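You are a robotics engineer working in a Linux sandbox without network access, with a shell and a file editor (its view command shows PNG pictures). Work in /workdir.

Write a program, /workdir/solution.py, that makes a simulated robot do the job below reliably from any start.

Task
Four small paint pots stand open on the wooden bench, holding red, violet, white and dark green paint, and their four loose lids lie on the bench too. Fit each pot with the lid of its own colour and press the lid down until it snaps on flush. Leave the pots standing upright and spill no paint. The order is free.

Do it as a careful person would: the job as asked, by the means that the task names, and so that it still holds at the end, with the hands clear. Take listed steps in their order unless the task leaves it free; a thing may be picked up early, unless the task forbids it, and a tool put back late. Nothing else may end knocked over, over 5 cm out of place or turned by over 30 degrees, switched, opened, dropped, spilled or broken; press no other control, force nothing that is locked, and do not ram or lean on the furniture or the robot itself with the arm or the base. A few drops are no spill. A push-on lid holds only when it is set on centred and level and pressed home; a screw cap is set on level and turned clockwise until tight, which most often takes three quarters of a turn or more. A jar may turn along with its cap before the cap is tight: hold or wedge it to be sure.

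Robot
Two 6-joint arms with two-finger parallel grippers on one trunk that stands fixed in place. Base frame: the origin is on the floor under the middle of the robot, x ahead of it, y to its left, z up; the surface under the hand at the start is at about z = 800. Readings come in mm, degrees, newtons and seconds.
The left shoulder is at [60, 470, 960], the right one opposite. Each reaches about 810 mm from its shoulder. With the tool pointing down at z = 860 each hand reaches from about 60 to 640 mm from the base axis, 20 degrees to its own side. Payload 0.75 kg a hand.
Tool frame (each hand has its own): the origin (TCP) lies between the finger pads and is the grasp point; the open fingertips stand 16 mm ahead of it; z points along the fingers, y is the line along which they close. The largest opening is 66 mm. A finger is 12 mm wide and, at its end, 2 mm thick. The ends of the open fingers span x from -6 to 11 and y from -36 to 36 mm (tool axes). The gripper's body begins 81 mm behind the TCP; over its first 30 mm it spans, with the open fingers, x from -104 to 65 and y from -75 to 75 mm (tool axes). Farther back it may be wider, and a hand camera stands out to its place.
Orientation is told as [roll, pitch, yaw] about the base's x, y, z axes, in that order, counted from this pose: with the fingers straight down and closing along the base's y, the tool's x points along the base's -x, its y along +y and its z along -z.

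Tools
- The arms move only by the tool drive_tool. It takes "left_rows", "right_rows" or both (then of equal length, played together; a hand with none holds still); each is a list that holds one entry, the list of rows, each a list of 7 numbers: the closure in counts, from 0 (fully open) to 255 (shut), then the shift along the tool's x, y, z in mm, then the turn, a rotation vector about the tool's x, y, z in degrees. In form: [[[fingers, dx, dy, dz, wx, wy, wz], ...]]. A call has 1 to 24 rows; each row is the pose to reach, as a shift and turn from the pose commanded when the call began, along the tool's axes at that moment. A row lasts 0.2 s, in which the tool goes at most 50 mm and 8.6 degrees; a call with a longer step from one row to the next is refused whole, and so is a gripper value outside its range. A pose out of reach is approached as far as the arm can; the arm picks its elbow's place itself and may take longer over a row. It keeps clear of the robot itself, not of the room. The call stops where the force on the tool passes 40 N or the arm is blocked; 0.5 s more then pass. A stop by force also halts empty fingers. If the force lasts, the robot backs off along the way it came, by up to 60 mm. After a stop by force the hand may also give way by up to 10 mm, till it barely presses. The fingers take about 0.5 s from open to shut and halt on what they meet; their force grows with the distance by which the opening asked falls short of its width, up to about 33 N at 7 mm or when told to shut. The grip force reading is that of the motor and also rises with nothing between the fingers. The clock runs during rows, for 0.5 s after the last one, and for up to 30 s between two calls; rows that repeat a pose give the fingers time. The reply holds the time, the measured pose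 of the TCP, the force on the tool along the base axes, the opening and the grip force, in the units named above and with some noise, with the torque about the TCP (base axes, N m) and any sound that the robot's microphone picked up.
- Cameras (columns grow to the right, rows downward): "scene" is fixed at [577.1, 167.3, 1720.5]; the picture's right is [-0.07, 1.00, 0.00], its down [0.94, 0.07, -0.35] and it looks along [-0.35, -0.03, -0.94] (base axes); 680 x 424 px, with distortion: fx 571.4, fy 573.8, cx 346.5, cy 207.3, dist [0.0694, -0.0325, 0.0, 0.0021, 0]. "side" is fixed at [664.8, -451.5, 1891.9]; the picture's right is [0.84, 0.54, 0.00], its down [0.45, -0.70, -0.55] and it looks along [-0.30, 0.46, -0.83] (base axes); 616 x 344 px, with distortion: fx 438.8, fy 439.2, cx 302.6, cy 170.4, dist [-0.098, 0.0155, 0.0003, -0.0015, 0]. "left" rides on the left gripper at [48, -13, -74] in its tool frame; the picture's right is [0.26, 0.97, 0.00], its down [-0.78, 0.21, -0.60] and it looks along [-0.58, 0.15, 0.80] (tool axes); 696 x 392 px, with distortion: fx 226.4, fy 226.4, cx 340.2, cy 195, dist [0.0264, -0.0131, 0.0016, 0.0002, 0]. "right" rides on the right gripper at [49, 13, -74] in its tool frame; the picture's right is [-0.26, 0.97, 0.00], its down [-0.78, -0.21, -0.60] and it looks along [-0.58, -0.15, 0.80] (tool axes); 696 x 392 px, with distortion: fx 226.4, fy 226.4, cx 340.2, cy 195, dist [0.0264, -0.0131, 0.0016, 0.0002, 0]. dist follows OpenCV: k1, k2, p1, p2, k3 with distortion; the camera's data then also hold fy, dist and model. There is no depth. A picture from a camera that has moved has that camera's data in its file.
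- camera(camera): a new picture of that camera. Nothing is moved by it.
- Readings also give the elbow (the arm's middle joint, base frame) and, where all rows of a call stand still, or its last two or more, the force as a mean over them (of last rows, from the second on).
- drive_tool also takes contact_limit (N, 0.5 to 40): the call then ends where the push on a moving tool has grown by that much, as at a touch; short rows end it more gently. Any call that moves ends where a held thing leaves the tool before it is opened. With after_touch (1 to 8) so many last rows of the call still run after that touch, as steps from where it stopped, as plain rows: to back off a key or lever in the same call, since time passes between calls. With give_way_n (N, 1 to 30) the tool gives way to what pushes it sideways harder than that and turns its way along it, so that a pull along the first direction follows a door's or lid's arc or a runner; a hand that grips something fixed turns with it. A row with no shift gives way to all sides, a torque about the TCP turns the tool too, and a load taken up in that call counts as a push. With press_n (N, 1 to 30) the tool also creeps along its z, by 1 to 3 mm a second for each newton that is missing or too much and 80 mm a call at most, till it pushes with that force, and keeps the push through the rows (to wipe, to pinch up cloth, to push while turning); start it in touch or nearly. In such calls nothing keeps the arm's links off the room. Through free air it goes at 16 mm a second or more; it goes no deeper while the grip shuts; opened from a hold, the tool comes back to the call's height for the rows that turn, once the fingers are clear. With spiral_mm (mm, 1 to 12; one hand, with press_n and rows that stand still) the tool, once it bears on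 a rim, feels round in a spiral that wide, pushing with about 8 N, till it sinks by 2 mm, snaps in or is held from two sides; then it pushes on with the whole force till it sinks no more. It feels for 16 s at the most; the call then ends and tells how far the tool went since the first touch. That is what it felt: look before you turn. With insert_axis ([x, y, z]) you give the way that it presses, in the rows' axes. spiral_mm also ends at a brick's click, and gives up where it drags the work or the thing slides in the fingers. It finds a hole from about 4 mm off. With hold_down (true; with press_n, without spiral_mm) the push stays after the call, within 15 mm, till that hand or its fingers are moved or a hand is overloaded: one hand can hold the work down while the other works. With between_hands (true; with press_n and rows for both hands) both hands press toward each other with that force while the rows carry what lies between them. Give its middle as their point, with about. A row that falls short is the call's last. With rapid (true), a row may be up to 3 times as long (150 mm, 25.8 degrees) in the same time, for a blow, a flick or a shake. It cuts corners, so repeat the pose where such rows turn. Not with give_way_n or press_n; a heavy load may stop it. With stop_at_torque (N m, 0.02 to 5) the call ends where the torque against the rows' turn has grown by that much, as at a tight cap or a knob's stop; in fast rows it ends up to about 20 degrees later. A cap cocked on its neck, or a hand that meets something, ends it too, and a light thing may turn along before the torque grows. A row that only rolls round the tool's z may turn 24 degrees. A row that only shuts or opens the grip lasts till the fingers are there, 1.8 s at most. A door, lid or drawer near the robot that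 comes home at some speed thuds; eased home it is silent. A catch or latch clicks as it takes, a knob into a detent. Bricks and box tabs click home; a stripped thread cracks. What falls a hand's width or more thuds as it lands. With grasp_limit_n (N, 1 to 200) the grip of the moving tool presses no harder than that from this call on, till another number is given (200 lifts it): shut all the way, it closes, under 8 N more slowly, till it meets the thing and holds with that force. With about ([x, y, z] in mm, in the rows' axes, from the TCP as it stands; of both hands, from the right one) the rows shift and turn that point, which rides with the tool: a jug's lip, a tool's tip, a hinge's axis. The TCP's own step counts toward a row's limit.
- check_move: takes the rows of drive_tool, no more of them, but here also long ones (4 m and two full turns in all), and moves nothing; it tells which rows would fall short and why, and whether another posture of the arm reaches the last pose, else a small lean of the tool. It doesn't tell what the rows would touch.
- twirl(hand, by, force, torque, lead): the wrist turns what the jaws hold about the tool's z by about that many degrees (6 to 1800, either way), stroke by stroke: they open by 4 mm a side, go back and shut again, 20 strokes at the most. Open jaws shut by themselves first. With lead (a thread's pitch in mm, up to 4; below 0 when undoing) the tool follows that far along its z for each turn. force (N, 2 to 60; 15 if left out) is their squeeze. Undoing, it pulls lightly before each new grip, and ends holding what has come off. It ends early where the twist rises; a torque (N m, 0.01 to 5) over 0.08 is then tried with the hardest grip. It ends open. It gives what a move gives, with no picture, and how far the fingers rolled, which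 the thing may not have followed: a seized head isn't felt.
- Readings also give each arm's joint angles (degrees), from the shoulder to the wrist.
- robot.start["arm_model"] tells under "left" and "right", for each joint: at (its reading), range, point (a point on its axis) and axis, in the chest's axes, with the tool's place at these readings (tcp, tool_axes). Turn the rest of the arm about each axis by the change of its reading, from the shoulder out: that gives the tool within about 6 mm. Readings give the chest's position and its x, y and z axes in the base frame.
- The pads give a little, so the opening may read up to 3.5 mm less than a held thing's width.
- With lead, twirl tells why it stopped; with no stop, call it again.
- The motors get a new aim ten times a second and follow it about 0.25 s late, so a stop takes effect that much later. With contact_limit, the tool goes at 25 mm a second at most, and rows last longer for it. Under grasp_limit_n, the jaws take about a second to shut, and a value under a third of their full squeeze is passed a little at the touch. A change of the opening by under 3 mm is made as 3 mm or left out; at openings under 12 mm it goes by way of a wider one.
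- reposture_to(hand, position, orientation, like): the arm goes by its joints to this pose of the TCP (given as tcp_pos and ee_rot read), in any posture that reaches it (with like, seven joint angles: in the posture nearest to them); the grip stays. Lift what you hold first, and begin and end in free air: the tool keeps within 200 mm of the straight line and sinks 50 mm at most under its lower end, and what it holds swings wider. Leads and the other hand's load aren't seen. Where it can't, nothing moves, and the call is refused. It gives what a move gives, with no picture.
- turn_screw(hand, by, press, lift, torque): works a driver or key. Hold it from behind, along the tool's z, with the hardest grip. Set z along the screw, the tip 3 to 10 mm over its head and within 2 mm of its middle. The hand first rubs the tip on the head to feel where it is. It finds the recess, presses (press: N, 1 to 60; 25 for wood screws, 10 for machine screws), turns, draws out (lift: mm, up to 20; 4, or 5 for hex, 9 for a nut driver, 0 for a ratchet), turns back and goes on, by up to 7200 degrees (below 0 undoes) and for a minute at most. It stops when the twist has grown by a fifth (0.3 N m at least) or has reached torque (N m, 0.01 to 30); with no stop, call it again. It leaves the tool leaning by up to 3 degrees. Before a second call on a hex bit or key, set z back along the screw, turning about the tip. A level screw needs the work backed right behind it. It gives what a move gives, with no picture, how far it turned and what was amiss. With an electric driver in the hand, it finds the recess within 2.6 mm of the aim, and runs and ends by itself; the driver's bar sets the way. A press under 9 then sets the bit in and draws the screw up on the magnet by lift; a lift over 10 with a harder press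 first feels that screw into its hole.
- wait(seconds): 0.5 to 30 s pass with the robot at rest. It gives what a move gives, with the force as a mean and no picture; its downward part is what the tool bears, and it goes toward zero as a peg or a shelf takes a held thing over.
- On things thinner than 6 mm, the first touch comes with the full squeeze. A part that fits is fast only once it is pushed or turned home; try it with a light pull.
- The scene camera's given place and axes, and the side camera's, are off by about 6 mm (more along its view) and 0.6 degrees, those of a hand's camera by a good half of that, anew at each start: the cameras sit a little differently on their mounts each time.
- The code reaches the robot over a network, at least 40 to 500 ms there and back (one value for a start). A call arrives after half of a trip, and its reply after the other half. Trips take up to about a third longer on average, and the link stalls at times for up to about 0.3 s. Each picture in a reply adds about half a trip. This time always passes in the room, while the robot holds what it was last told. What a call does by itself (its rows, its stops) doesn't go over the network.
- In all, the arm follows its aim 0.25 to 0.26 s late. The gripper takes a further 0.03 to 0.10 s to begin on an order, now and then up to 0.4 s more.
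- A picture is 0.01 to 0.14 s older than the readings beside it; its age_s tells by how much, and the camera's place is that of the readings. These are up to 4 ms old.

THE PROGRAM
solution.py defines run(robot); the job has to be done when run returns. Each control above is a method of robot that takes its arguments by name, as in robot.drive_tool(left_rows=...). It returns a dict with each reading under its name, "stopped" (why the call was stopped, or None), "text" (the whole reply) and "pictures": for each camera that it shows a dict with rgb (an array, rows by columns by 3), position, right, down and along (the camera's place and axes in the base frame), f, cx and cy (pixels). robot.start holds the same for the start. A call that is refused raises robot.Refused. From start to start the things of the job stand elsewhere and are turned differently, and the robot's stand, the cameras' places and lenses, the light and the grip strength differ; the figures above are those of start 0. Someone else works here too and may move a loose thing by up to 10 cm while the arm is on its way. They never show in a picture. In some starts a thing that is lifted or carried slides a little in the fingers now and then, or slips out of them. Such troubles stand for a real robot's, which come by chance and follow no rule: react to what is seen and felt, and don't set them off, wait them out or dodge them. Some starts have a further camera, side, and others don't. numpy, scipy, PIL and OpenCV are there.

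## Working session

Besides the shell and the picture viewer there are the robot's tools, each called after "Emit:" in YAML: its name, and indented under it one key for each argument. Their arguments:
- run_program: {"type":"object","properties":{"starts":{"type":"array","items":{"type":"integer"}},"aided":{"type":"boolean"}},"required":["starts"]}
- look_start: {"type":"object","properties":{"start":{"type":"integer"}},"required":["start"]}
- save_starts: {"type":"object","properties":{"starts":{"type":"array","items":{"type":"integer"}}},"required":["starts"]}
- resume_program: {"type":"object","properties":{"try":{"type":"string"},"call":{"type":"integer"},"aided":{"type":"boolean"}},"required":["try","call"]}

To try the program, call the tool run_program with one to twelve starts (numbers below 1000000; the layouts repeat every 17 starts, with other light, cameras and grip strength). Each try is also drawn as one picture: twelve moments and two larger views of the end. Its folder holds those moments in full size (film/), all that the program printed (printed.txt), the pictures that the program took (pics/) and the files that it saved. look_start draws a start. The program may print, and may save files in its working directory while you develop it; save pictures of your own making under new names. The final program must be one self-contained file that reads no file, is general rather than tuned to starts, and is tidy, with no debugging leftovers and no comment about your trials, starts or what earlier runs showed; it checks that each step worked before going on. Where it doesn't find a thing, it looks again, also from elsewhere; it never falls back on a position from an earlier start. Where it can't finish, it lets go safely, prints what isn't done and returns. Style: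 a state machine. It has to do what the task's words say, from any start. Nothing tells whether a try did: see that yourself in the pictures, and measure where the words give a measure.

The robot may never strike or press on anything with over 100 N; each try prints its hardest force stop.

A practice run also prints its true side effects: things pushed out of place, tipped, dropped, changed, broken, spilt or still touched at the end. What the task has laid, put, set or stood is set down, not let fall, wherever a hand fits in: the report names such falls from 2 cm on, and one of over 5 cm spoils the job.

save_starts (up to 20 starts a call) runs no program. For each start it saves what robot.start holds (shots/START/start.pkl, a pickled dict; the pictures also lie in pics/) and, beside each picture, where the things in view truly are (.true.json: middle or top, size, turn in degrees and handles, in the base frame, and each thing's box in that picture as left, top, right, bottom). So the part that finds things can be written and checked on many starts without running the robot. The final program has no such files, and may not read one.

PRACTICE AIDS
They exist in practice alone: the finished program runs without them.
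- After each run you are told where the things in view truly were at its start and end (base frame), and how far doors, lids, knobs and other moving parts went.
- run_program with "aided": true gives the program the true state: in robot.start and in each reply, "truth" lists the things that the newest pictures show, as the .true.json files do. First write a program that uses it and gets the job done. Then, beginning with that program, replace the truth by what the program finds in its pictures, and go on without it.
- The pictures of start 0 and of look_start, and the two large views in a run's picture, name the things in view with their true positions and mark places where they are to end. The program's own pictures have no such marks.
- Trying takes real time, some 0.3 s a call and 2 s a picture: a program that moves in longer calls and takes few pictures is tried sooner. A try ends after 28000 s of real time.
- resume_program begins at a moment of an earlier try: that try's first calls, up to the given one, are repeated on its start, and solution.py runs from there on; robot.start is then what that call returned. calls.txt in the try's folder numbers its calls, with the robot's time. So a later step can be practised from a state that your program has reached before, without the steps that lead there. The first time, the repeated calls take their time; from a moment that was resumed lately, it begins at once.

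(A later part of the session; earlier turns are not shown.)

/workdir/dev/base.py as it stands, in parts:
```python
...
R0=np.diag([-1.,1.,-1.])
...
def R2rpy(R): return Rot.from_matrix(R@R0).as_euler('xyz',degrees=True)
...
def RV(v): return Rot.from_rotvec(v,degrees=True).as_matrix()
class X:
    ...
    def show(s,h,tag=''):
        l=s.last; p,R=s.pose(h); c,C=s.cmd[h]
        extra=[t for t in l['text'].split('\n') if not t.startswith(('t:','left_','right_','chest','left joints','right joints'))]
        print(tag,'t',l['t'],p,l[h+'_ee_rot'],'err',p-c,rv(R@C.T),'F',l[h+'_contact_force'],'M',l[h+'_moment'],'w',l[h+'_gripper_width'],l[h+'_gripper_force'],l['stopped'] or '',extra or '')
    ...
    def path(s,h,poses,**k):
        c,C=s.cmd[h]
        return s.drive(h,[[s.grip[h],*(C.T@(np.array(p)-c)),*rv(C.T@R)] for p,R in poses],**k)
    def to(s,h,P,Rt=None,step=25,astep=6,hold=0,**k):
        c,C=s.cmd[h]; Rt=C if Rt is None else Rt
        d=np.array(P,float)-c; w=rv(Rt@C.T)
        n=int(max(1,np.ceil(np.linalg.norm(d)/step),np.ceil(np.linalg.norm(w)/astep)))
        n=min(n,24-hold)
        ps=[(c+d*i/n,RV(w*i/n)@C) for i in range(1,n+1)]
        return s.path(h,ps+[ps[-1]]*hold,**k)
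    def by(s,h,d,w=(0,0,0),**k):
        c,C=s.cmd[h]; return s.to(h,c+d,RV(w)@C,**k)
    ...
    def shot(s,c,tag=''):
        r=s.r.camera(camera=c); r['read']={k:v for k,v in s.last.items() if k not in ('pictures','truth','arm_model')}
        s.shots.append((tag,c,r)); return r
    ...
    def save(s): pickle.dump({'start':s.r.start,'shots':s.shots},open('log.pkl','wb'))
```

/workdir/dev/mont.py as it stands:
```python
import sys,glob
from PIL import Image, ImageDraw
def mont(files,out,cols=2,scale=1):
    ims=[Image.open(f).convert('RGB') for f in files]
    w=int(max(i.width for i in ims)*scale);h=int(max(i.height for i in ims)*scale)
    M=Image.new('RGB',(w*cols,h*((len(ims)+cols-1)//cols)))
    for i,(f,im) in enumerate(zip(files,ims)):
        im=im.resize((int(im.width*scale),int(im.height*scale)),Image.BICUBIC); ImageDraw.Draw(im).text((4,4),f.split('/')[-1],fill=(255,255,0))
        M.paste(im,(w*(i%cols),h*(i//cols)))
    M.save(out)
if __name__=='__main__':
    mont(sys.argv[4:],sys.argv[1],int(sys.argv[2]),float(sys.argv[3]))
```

```bash
cd /workdir; cat > /tmp/a.py <<'E'
import json,glob,os,pickle,numpy as np
ds=sorted(glob.glob('shots/*'),key=lambda d:int(d.split('/')[1]))
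seen=set()
for d in ds:
    n=int(d.split('/')[1])
    th={}
    for f in glob.glob(d+'/pics/*.true.json'):
        for t in json.load(open(f))['things']: th[t['name']]=t
    s=pickle.load(open(d+'/start.pkl','rb'))
    print(n,n%17, s['left_tcp_pos'],s['left_ee_rot'],s['right_tcp_pos'],s['right_ee_rot'],list(s['pictures'])[3:],s['chest position'],s['pictures']['left']['cx'],s['pictures']['left']['dist'][0],th['red pot lid']['centre'],th['red pot lid']['size'])
    if n%17 in seen: continue
    seen.add(n%17)
    o=''
    for c in ['white','dark green','red','violet']:
        for k in [' pot lid',' paint pot']:
            p=np.array(th[c+k]['centre'][:2]); o+=' %s(%d,%d) L%d R%d'%(c[0]+k[-3],*p,np.hypot(*(p-[60,470])),np.hypot(*(p-[60,-470])))
        o+=' |'
    print('      ',o)
E
python3 /tmp/a.py;  python3 dev/mont.py /tmp/m.png 2 1 shots/{20,26,30,32}/pics/000_scene.png shots/{20,26}/pics/000_left.png
```

```text
0 0 [301.2, 186.7, 1097.4] [0.4, 0.3, -0.1] [346.3, -74.0, 1039.0] [-0.6, 0.4, 0.0] ['side'] [0.2, -0.1, 960.2] 340.2 0.0264 [370.0, 150.0, 804.0] [54.0, 54.0, 7.0]
        wl(370,-90) L640 R490 wp(472,10) L617 R632 | dl(370,30) L538 R588 dp(460,-117) L710 R533 | rl(370,150) L445 R693 rp(411,381) L362 R920 | vl(370,270) L368 R802 vp(467,197) L490 R781 |
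2 2 [365.7, 203.0, 1011.2] [0.4, 0.5, -0.1] [323.6, -143.7, 1010.9] [-0.6, 0.4, 0.0] ['side'] [0.1, 0.2, 959.9] 340.2 0.0264 [370.0, 100.0, 804.0] [54.0, 54.0, 7.0]
        wl(370,-140) L684 R452 wp(451,-81) L675 R551 | dl(370,-20) L579 R546 dp(423,-256) L811 R421 | rl(370,100) L482 R648 rp(466,331) L429 R898 | vl(370,220) L398 R756 vp(453,77) L555 R673 |
4 4 [384.3, 238.6, 1011.2] [0.4, 0.4, -0.1] [283.8, -58.7, 1069.1] [-0.7, 0.2, 0.0] ['side'] [-0.3, -0.1, 959.9] 340.2 0.0264 [370.0, 100.0, 804.0] [54.0, 54.0, 7.0]
        wl(370,-140) L684 R452 wp(443,59) L561 R653 | dl(370,-20) L579 R546 dp(425,-259) L815 R421 | rl(370,100) L482 R648 rp(376,308) L355 R839 | vl(370,220) L398 R756 vp(481,185) L508 R778 |
5 5 [329.1, 132.3, 1048.1] [0.6, 0.4, 0.0] [262.5, -123.2, 1070.4] [-0.6, 0.4, 0.0] ['side'] [0.0, 0.1, 960.1] 340.2 0.0264 [370.0, 50.0, 804.0] [54.0, 54.0, 7.0]
        wl(370,-190) L729 R417 wp(461,-91) L689 R551 | dl(370,-70) L622 R506 dp(442,-185) L758 R476 | rl(370,50) L522 R605 rp(369,249) L379 R782 | vl(370,170) L431 R711 vp(454,80) L554 R676 |
6 6 [309.1, 733.4, 998.2] [-1.5, 1.6, 0.0] [329.4, -128.5, 1011.4] [-0.4, 0.5, 0.1] ['side'] [0.1, 0.1, 959.9] 340.2 0.0264 [370.0, 50.0, 804.0] [54.0, 54.0, 7.0]
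        wl(370,-190) L729 R417 wp(482,-12) L640 R622 | dl(370,-70) L622 R506 dp(453,-145) L729 R509 | rl(370,50) L522 R605 rp(466,250) L461 R826 | vl(370,170) L431 R711 vp(467,94) L554 R695 |
7 7 [334.0, 310.9, 1118.2] [0.2, 0.4, -0.1] [348.4, -60.1, 1010.3] [-0.6, 0.4, 0.1] ['side'] [0.2, -0.1, 960.0] 340.2 0.0264 [419.0, 150.0, 804.0] [54.0, 54.0, 7.0]
        wl(420,-90) L665 R523 wp(518,74) L605 R711 | dl(420,30) L568 R616 dp(524,-12) L669 R651 | rl(419,150) L480 R716 rp(412,343) L374 R885 | vl(420,270) L411 R822 vp(490,149) L536 R753 |
8 8 [311.7, 169.3, 1111.7] [0.3, 0.4, -0.1] [279.6, -78.1, 1069.8] [-0.7, 0.4, 0.1] ['side'] [0.0, 0.0, 959.9] 340.2 0.0264 [370.0, 100.0, 804.0] [54.0, 54.0, 7.0]
        wl(370,-140) L684 R452 wp(445,-135) L717 R510 | dl(370,-20) L579 R546 dp(436,-213) L779 R455 | rl(370,100) L482 R648 rp(418,313) L390 R860 | vl(370,220) L398 R756 vp(445,109) L527 R695 |
10 10 [415.5, 338.8, 1031.4] [0.2, 0.7, -0.1] [287.3, -39.3, 1059.5] [-0.8, 0.3, 0.1] ['side'] [0.1, 0.1, 960.1] 340.2 0.0264 [420.0, 100.0, 804.0] [54.0, 54.0, 7.0]
        wl(420,-140) L708 R488 wp(502,24) L627 R662 | dl(420,-20) L608 R576 dp(533,-106) L745 R596 | rl(420,100) L516 R674 rp(463,345) L421 R909 | vl(420,220) L438 R778 vp(528,196) L542 R813 |
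11 11 [378.4, 273.7, 1057.7] [0.2, 0.4, -0.1] [283.0, -65.1, 1086.1] [-0.6, 0.3, 0.1] ['side'] [-0.0, -0.1, 959.9] 340.2 0.0264 [370.0, 150.0, 804.0] [54.0, 54.0, 7.0]
        wl(370,-90) L640 R490 wp(461,-26) L637 R598 | dl(370,30) L538 R588 dp(370,-181) L721 R423 | rl(370,150) L445 R693 rp(467,351) L424 R916 | vl(370,270) L368 R802 vp(464,119) L535 R714 |
12 12 [324.8, 142.0, 1011.7] [0.4, 0.3, 0.0] [328.0, -132.1, 1041.1] [-0.4, 0.4, 0.1] ['side'] [-0.1, -0.1, 959.9] 340.2 0.0264 [370.0, 100.0, 804.0] [54.0, 54.0, 7.0]
        wl(370,-140) L684 R452 wp(460,-10) L624 R609 | dl(370,-20) L579 R546 dp(396,-256) L799 R398 | rl(370,100) L482 R648 rp(466,175) L501 R762 | vl(370,220) L398 R756 vp(471,70) L573 R678 |
14 14 [260.7, 127.9, 1099.6] [0.6, 0.3, -0.1] [326.9, -136.5, 1011.4] [-0.5, 0.3, 0.0] ['side'] [-0.0, -0.1, 960.1] 340.2 0.0264 [370.0, 100.0, 804.0] [54.0, 54.0, 7.0]
        wl(370,-140) L684 R452 wp(451,-40) L642 R581 | dl(370,-20) L579 R546 dp(457,-271) L840 R444 | rl(370,100) L482 R648 rp(464,234) L467 R811 | vl(370,220) L398 R756 vp(470,83) L563 R688 |
16 16 [336.3, 249.2, 1111.1] [0.1, 0.4, 0.0] [281.1, -70.2, 1049.2] [-0.6, 0.3, 0.1] ['side'] [-0.0, 0.0, 959.9] 340.2 0.0264 [370.0, 150.0, 804.0] [54.0, 54.0, 7.0]
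        wl(370,-90) L640 R490 wp(440,84) L541 R671 | dl(370,30) L538 R588 dp(445,-122) L706 R518 | rl(370,150) L445 R693 rp(474,305) L445 R878 | vl(370,270) L368 R802 vp(477,167) L515 R761 |
17 0 [352.8, 290.0, 1073.6] [0.2, 0.4, 0.0] [348.5, -63.8, 1032.4] [-0.6, 0.4, 0.0] ['side'] [-0.2, -0.0, 960.0] 340.2 0.0264 [370.0, 150.0, 804.0] [54.0, 54.0, 7.0]
19 2 [310.6, 171.4, 1100.9] [0.4, 0.4, -0.1] [332.3, -122.0, 1010.5] [-0.6, 0.5, 0.0] ['side'] [0.0, -0.2, 959.9] 340.2 0.0264 [370.0, 100.0, 804.0] [54.0, 54.0, 7.0]
20 3 [329.9, 129.0, 1031.9] [0.6, 0.4, -0.1] [367.6, -200.3, 1044.8] [-0.5, 0.4, 0.0] ['side'] [-0.1, 0.1, 960.0] 340.2 0.0264 [370.0, 50.0, 804.0] [54.0, 54.0, 7.0]
        wl(370,-190) L729 R417 wp(463,-187) L770 R492 | dl(370,-70) L622 R506 dp(369,-270) L801 R368 | rl(370,50) L522 R605 rp(479,265) L466 R846 | vl(370,170) L431 R711 vp(445,55) L566 R651 |
21 4 [315.1, 162.3, 1077.8] [0.6, 0.4, 0.0] [280.9, -72.2, 1061.8] [-0.6, 0.3, 0.0] ['side'] [-0.0, 0.0, 960.1] 340.2 0.0264 [370.0, 100.0, 804.0] [54.0, 54.0, 7.0]
22 5 [319.6, 153.1, 1040.1] [0.5, 0.4, -0.1] [331.6, -124.1, 1044.3] [-0.5, 0.3, 0.1] ['side'] [0.0, 0.0, 959.9] 340.2 0.0264 [370.0, 50.0, 804.0] [54.0, 54.0, 7.0]
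23 6 [309.1, 733.3, 997.6] [-1.5, 1.6, 0.0] [341.6, -91.3, 1010.4] [-0.5, 0.5, 0.1] ['side'] [-0.1, 0.0, 960.0] 340.2 0.0264 [370.0, 50.0, 804.0] [54.0, 54.0, 7.0]
24 7 [294.0, 197.8, 1116.5] [0.4, 0.4, -0.1] [351.0, -44.4, 1009.5] [-0.6, 0.4, 0.0] ['side'] [0.2, 0.0, 959.9] 340.2 0.0264 [419.0, 150.0, 804.0] [54.0, 54.0, 7.0]
25 8 [373.3, 188.8, 1011.4] [0.5, 0.5, -0.1] [342.5, -89.4, 1009.7] [-0.6, 0.5, 0.2] ['side'] [-0.1, -0.1, 960.1] 340.2 0.0264 [370.0, 100.0, 804.0] [54.0, 54.0, 7.0]
26 9 [329.9, 129.0, 1011.2] [0.5, 0.4, -0.1] [263.1, -122.3, 1090.5] [-0.5, 0.2, 0.1] ['side'] [0.1, -0.0, 959.9] 340.2 0.0264 [369.0, 50.0, 804.0] [54.0, 54.0, 7.0]
        wl(370,-190) L729 R417 wp(471,-159) L751 R515 | dl(370,-70) L622 R506 dp(391,-272) L812 R385 | rl(369,50) L521 R604 rp(476,273) L460 R851 | vl(370,170) L431 R711 vp(454,7) L607 R618 |
27 10 [351.1, 226.6, 1054.0] [0.4, 0.6, -0.1] [347.4, -66.6, 1009.6] [-0.8, 0.4, 0.0] ['side'] [-0.0, -0.1, 960.1] 340.2 0.0264 [420.0, 100.0, 804.0] [54.0, 54.0, 7.0]
28 11 [389.3, 294.1, 1033.2] [0.2, 0.5, 0.0] [337.9, -106.7, 1037.0] [-0.6, 0.4, 0.1] ['side'] [-0.2, -0.0, 960.0] 340.2 0.0264 [370.0, 150.0, 804.0] [54.0, 54.0, 7.0]
30 13 [342.3, 240.9, 1043.2] [0.5, 0.5, -0.1] [283.5, -61.6, 1068.2] [-0.6, 0.3, 0.0] ['side'] [-0.1, -0.0, 960.1] 340.2 0.0264 [420.0, 150.0, 804.0] [54.0, 54.0, 7.0]
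        wl(420,-90) L665 R523 wp(509,83) L592 R712 | dl(420,30) L568 R616 dp(472,-192) L779 R497 | rl(420,150) L481 R716 rp(514,351) L469 R938 | vl(420,270) L411 R822 vp(524,225) L524 R835 |
31 14 [371.6, 192.6, 1010.8] [0.5, 0.5, -0.1] [333.5, -119.2, 1011.2] [-0.5, 0.4, 0.1] ['side'] [-0.1, 0.1, 960.1] 340.2 0.0264 [370.0, 100.0, 804.0] [54.0, 54.0, 7.0]
32 15 [314.4, 163.1, 1065.8] [0.5, 0.5, 0.0] [338.7, -104.1, 1032.5] [-0.5, 0.4, 0.1] ['side'] [0.1, 0.1, 960.0] 340.2 0.0264 [370.0, 100.0, 804.0] [54.0, 54.0, 7.0]
        wl(370,-140) L684 R452 wp(444,-12) L616 R597 | dl(370,-20) L579 R546 dp(389,-217) L761 R415 | rl(370,100) L482 R648 rp(458,320) L425 R884 | vl(370,220) L398 R756 vp(456,176) L493 R757 |
33 16 [287.5, 207.1, 1141.3] [0.3, 0.4, -0.1] [285.2, -51.8, 1072.4] [-0.6, 0.3, 0.1] ['side'] [-0.1, 0.1, 960.0] 340.2 0.0264 [370.0, 150.0, 804.0] [54.0, 54.0, 7.0]
34 0 [290.2, 203.7, 1119.2] [0.4, 0.3, -0.1] [349.3, -59.2, 1010.0] [-0.6, 0.4, 0.1] ['side'] [-0.0, -0.2, 959.9] 340.2 0.0264 [370.0, 150.0, 804.0] [54.0, 54.0, 7.0]
43 9 [333.3, 120.1, 1010.9] [0.6, 0.5, 0.0] [327.1, -135.9, 1041.7] [-0.6, 0.4, 0.0] ['side'] [0.1, 0.3, 959.9] 340.2 0.0264 [369.0, 50.0, 804.0] [54.0, 54.0, 7.0]
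47 13 [277.7, 220.7, 1137.6] [0.6, 0.4, -0.1] [351.8, -39.7, 1009.4] [-0.7, 0.5, 0.1] ['side'] [0.1, -0.2, 959.9] 340.2 0.0264 [420.0, 150.0, 804.0] [54.0, 54.0, 7.0]
49 15 [311.5, 168.8, 1054.4] [0.5, 0.5, 0.0] [347.2, -68.3, 1010.1] [-0.6, 0.5, 0.1] ['side'] [0.0, 0.3, 960.0] 340.2 0.0264 [370.0, 100.0, 804.0] [54.0, 54.0, 7.0]
```

View /tmp/m.png

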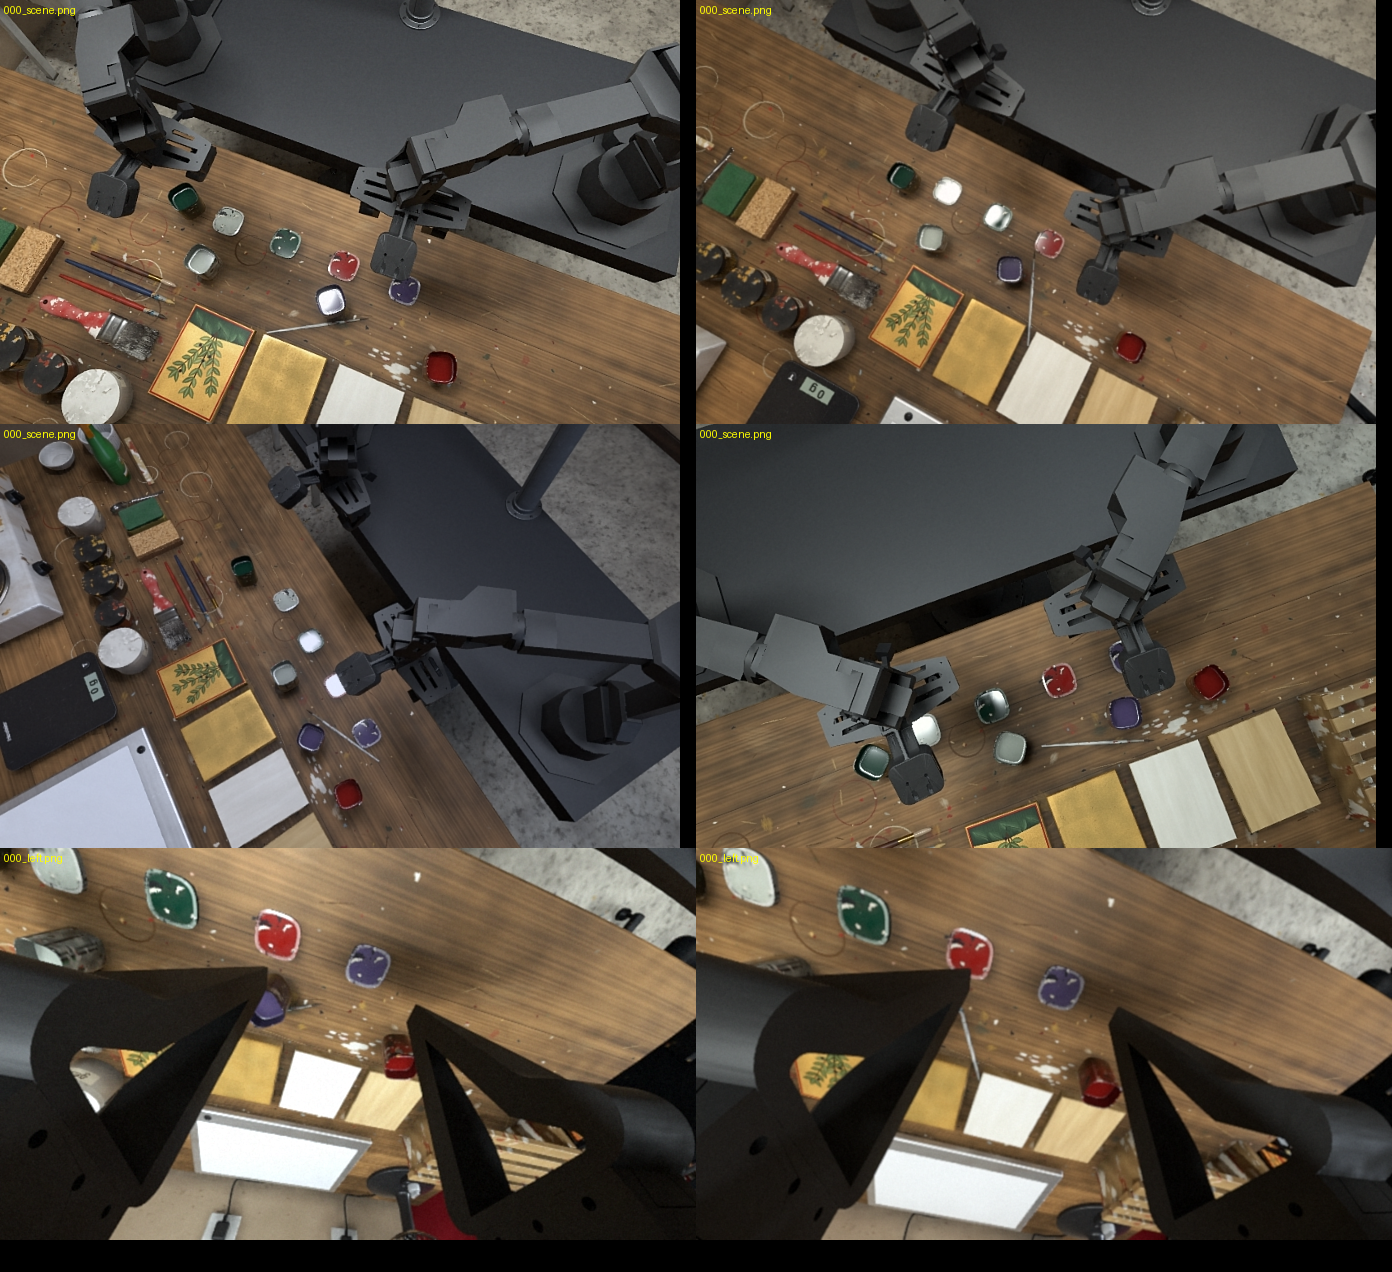

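```bash
cd /workdir; cat >> dev/base.py <<'E'
    def repo(s,h,P,R):
        s.last=s.r.reposture_to(hand=h,position=[float(v) for v in P],orientation=[float(v) for v in R2rpy(R)])
        s.cmd[h]=(np.array(P,float),R)
def att(az,tilt): return RV([0,0,az])@RV([0,-tilt,0])@R0
E
cat > dev/e7.py <<'E'
def run(robot):
    x=X(robot); L=[]
    def rec(h): L.append((h,x.cmd[h],{k:v for k,v in x.last.items() if k not in ('pictures','truth')}))
    try:
        x.repo('right',[300,-330,1060],att(0,0)); x.show('right','repo')
        h='left'
        x.repo(h,[480,160,1250],att(0,90)); x.show(h,'repo'); x.shot('scene'); x.shot('side')
        x.to(h,[480,160,1250],RV([90,0,0])@att(0,90)); x.show(h,'roll'); x.shot('scene'); x.shot('side')
        x.repo(h,[330,330,1060],att(0,0)); x.show(h,'repo')
        rng=np.random.default_rng(0)
        for h,P,R in [('left',[420,250,900],att(0,0)),('right',[500,0,900],att(30,30))]:
            x.to(h,np.add(P,[0,0,60]),R,hold=1); rec(h)
            x.to(h,P,R,hold=1); rec(h)
            for i in range(40):
                a=[8,4,2,1][i//10]
                x.by(h,rng.normal(size=3)*a*[1,1,1.5]+(P-x.cmd[h][0])*.3,rng.normal(size=3)*a*.15,hold=1); rec(h)
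            x.to(h,[300,330 if h=='left' else -330,1060],att(0,0))
    finally:
        x.save(); pickle.dump(L,open('moves.pkl','wb'))
E
cat dev/base.py dev/e7.py > solution.py
```

```text
(no output)
```

Emit:
run_program:
  starts: [0]

```text
start 0: the program ran to its end; ended at 118 s after 94 calls; force stops 0; side effects: pot tipped; spilled 49 ml or g; pot was pushed out of place; something was spilt; picture: runs/010_start0/film.png
truly, at the start (base frame, mm): red paint pot middle [411.0, 381.0, 830.0], turned -138.0 degrees; violet paint pot middle [467.0, 197.0, 830.0], turned 81.0 degrees; white paint pot middle [472.0, 10.0, 830.0], turned 154.0 degrees; dark green paint pot middle [460.0, -117.0, 830.0], turned -94.0 degrees; white pot lid middle [370.0, -90.0, 804.0], turned -90.0 degrees; dark green pot lid middle [370.0, 30.0, 804.0], turned -90.0 degrees; red pot lid middle [370.0, 150.0, 804.0], turned -90.0 degrees; violet pot lid middle [370.0, 270.0, 804.0], turned -90.0 degrees; agate burnisher middle [518.0, -210.0, 806.0], turned 90.0 degrees; fine brush middle [436.0, 242.0, 803.0], turned -105.0 degrees; varnish brush middle [547.0, -223.0, 806.0], turned 90.0 degrees; bole brush middle [575.0, -220.0, 805.0], turned 90.0 degrees; finished olive panel middle [615.0, -15.0, 809.0], turned -92.0 degrees; flat gesso brush middle [625.0, -220.0, 808.0], turned 90.0 degrees; gilded panel middle [615.0, 125.0, 809.0], turned -89.0 degrees; gesso lid middle [725.0, -140.0, 858.0], turned -90.0 degrees
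truly, at the end (base frame, mm): red paint pot middle [411.0, 381.0, 830.0], turned -138.0 degrees; violet paint pot middle [467.0, 197.0, 830.0], turned 81.0 degrees; white paint pot middle [442.0, -50.0, 824.0], turned 160.0 degrees; dark green paint pot middle [460.0, -119.0, 830.0], turned -92.0 degrees; violet pot lid middle [370.0, 270.0, 804.0], turned -90.0 degrees; fine brush middle [436.0, 242.0, 803.0], turned -105.0 degrees; red pot lid middle [370.0, 150.0, 804.0], turned -90.0 degrees; agate burnisher middle [518.0, -210.0, 806.0], turned 90.0 degrees; white pot lid middle [370.0, -90.0, 804.0], turned -90.0 degrees; sanding block middle [570.0, -390.0, 815.0], turned 0.0 degrees; varnish brush middle [547.0, -223.0, 806.0], turned 90.0 degrees; sponge middle [570.0, -470.0, 816.0]; bole brush middle [575.0, -220.0, 805.0], turned 90.0 degrees; dark green pot lid middle [370.0, 30.0, 804.0], turned -90.0 degrees; gessoed panel middle [615.0, 265.0, 809.0], turned -91.0 degrees; bare lime panel middle [615.0, 405.0, 809.0], turned -88.0 degrees
repo t 1.9 [ 302.  -328.1 1053. ] [-0.9, 1.5, 0.0] err [ 2.   1.9 -7. ] [-0.9  1.5  0. ] F [10.7, 7.4, 5.1] M [-0.19, 0.27, -0.05] w 65.9 0.0  
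solution.py:58: UserWarning: Gimbal lock detected. Setting third angle to zero since it is not possible to uniquely determine all angles.
  x.repo(h,[480,160,1250],att(0,90)); x.show(h,'repo'); x.shot('scene'); x.shot('side')
repo t 4.6 [ 481.   161.5 1246.9] [-5.5, -89.5, 6.1] err [ 1.   1.5 -3.1] [-0.1  0.5  0.6] F [0.1, -2.0, 6.1] M [-0.06, 0.11, 0.47] w 65.9 0.2  
roll t 8.9 [ 481.5  159.2 1244.3] [89.3, 0.2, -89.9] err [ 1.5 -0.8 -5.7] [0.2 0.7 0.1] F [-2.5, 6.2, -2.0] M [0.02, -0.06, -0.15] w 65.9 0.0  
repo t 12.2 [ 333.2  327.4 1051. ] [1.0, 1.0, -0.3] err [ 3.2 -2.6 -9. ] [ 1.   1.  -0.3] F [11.6, -8.7, 2.7] M [-0.1, -0.41, -0.04] w 65.9 0.0
```

```bash
cd /workdir; D=$(ls -d runs/* | tail -1); python3 dev/mont.py /tmp/m.png 2 1.3 $(ls $D/pics/*s[ci]*.png | tail -n 4)
```

```text
(no output)
```

View /tmp/m.png

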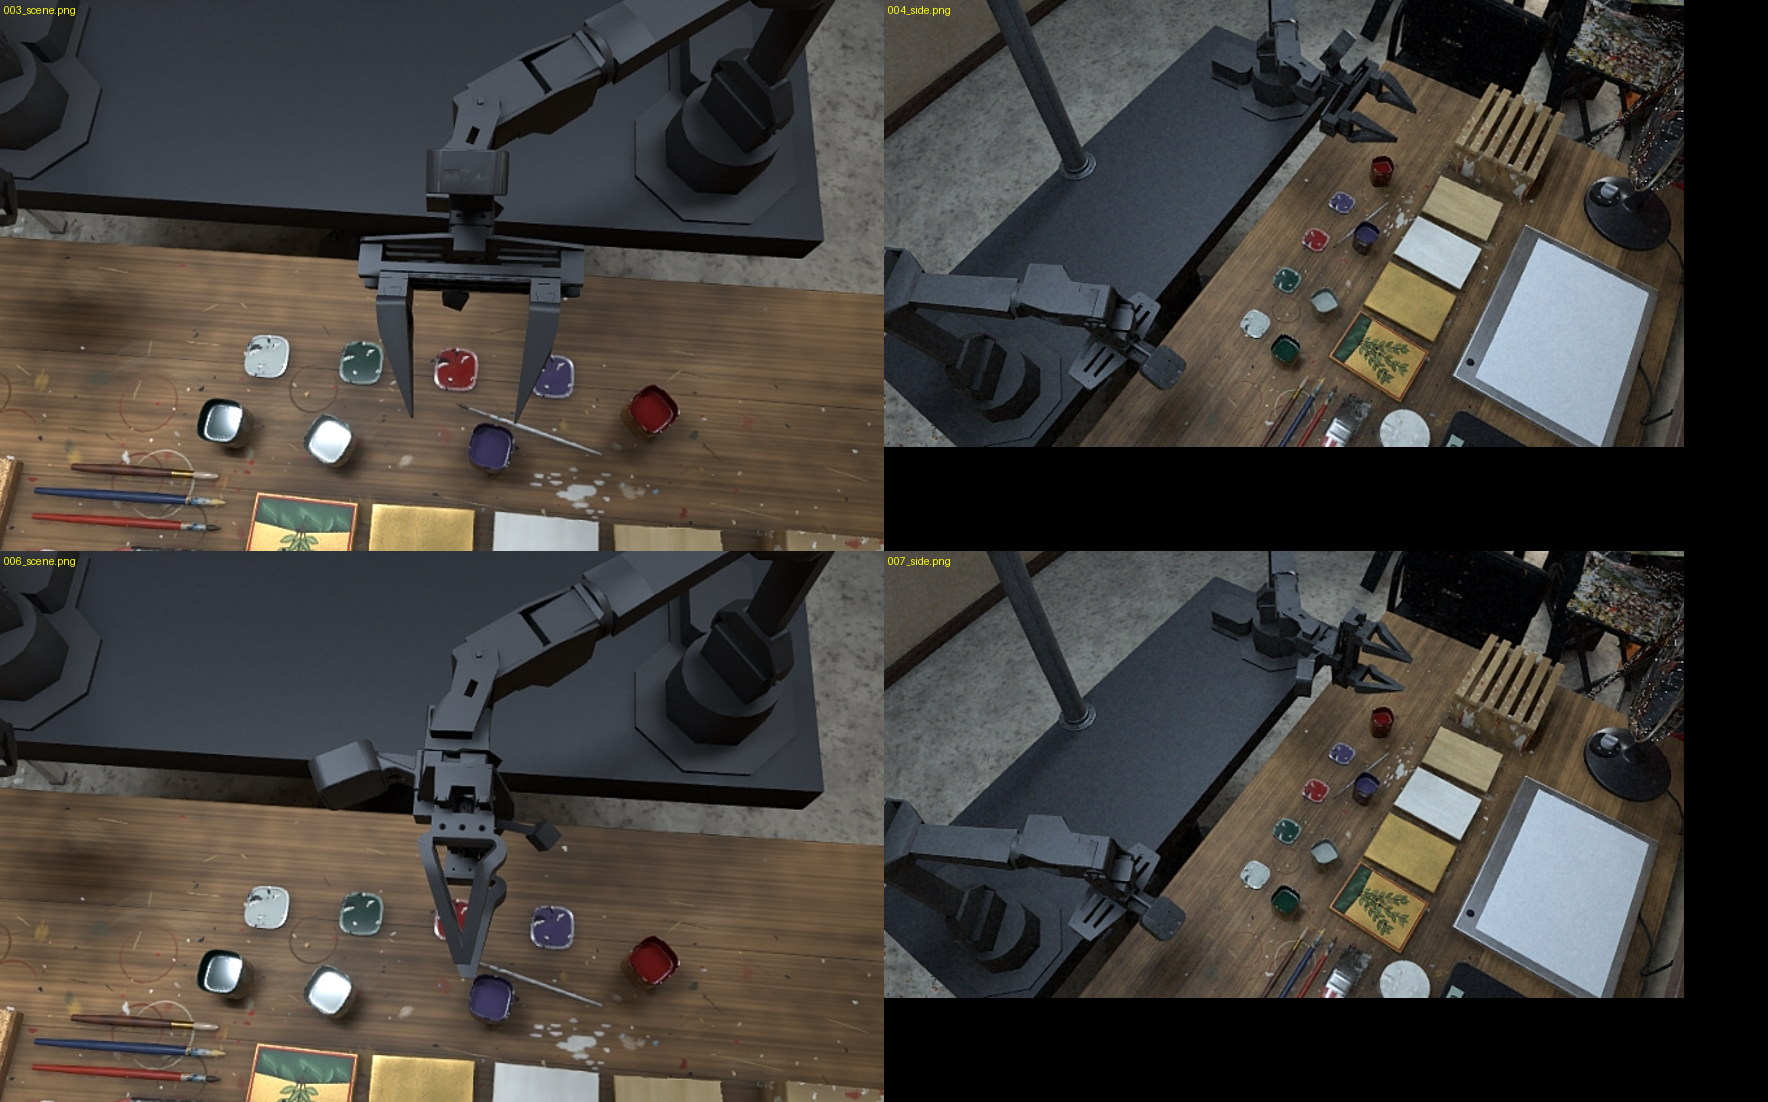

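```bash
cd /workdir; D=runs/010_start0; cat > dev/kin.py <<'E'
import numpy as np
from scipy.spatial.transform import Rotation as Rot
class Kin:
    def __init__(s,start,h):
        m=start['arm_model'][h]; C=np.array(start['chest axes']).T; c=np.array(start['chest position'])
        s.i=[0,1,3,4,5,6]
        s.ax=np.array(m['axis'])[s.i]@C.T; s.ax/=np.linalg.norm(s.ax,axis=1)[:,None]
        s.pt=np.array(m['point'])[s.i]@C.T+c; s.q0=np.array(m['at'])[s.i]
        s.p0=C@m['tcp']+c; u,_,v=np.linalg.svd(C@np.array(m['tool_axes']).T); s.R0=u@v
    def fk(s,q):
        R=np.eye(3); t=np.zeros(3); A=[];B=[]
        for a,p,d in zip(s.ax,s.pt,q-s.q0):
            A.append(R@a); B.append(R@p+t)
            r=Rot.from_rotvec(a*d,degrees=True).as_matrix()
            t=t+R@(p-r@p); R=R@r
        P=R@s.p0+t; A=np.array(A)
        return P,R@s.R0,np.vstack([np.cross(A,P-np.array(B)).T*np.pi/180,A.T])
    def ik(s,P,R,q):
        for i in range(20):
            p,r,J=s.fk(q); e=np.r_[P-p,Rot.from_matrix(R@r.T).as_rotvec(degrees=True)]
            q=q+np.linalg.solve(J,e)
            if abs(e).max()<1e-4: break
        return q
E
cat > /tmp/a.py <<'E'
import sys; sys.path.insert(0,'dev')
from kin import *; from base import *
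import matplotlib; matplotlib.use('Agg'); import matplotlib.pyplot as plt
E
python3 /tmp/a.py; python3 - <<'E'
import pickle,numpy as np
L=pickle.load(open('/workdir/runs/010_start0/moves.pkl','rb'))
for h,c,r in L[42:56]: print(r['t'],c[0].round(1),r[h+'_tcp_pos'],r[h+'_ee_rot'],r[h+'_contact_force'],[t for t in r['text'].split('\n') if 'heard' in t])
E
```

```text
67.8 [500.   0. 960.] [498.5, -3.1, 951.3] [-0.2, -28.9, 29.7] [-16.4, -20.8, -4.0] []
69.4 [500.  -0. 900.] [498.8, -2.1, 894.9] [-0.3, -29.1, 29.9] [-1.4, -2.5, 4.1] []
70.5 [510.4  -2.8 910.3] [507.1, -4.7, 901.3] [0.6, -26.9, 30.1] [-17.9, -19.9, -1.7] []
71.6 [504.2  18.5 903.3] [503.1, 15.6, 893.8] [-1.0, -25.8, 30.9] [-18.4, -23.1, -2.2] []
72.7 [511.5   5.6 912. ] [506.9, 4.0, 877.0] [-1.2, -25.1, 31.0] [21.5, 26.1, -1.4] []
73.8 [501.4  22.7 899.9] [499.8, 17.3, 885.8] [-2.0, -27.3, 30.8] [-14.4, -19.4, -0.5] []
75.0 [500.9  22.  892.6] [499.8, 17.5, 870.8] [-3.2, -28.4, 30.7] [12.8, 14.8, 1.3] []
76.1 [522.7  23.7 885.5] [519.9, 21.9, 874.3] [-5.0, -29.5, 31.5] [-19.7, -24.2, -1.7] []
77.2 [516.2  10.7 874.4] [512.1, 7.4, 842.4] [-4.0, -28.1, 30.5] [18.7, 23.9, -2.7] []
78.5 [509.5   3.2 846.8] [511.3, 3.7, 843.7] [-2.8, -32.1, 27.8] [15.3, 17.0, 7.6] []
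79.6 [501.6   8.1 848.7] [501.9, 4.3, 843.0] [-4.6, -30.2, 30.1] [-9.7, -14.7, 3.9] []
80.7 [493.4  10.2 860.6] [491.3, 8.4, 843.6] [-5.2, -30.8, 31.5] [15.1, 19.2, 2.2] []
81.8 [500.2   9.7 875.8] [496.4, 6.9, 867.3] [-7.7, -29.9, 33.4] [-16.0, -20.3, 1.0] []
82.9 [499.6   4.2 883.4] [495.3, 1.7, 859.4] [-8.2, -28.6, 33.0] [11.2, 16.8, -0.4] []Traceback (most recent call last):
  File "/tmp/a.py", line 3, in <module>
    import matplotlib; matplotlib.use('Agg'); import matplotlib.pyplot as plt
    ^^^^^^^^^^^^^^^^^
ModuleNotFoundError: No module named 'matplotlib'
```

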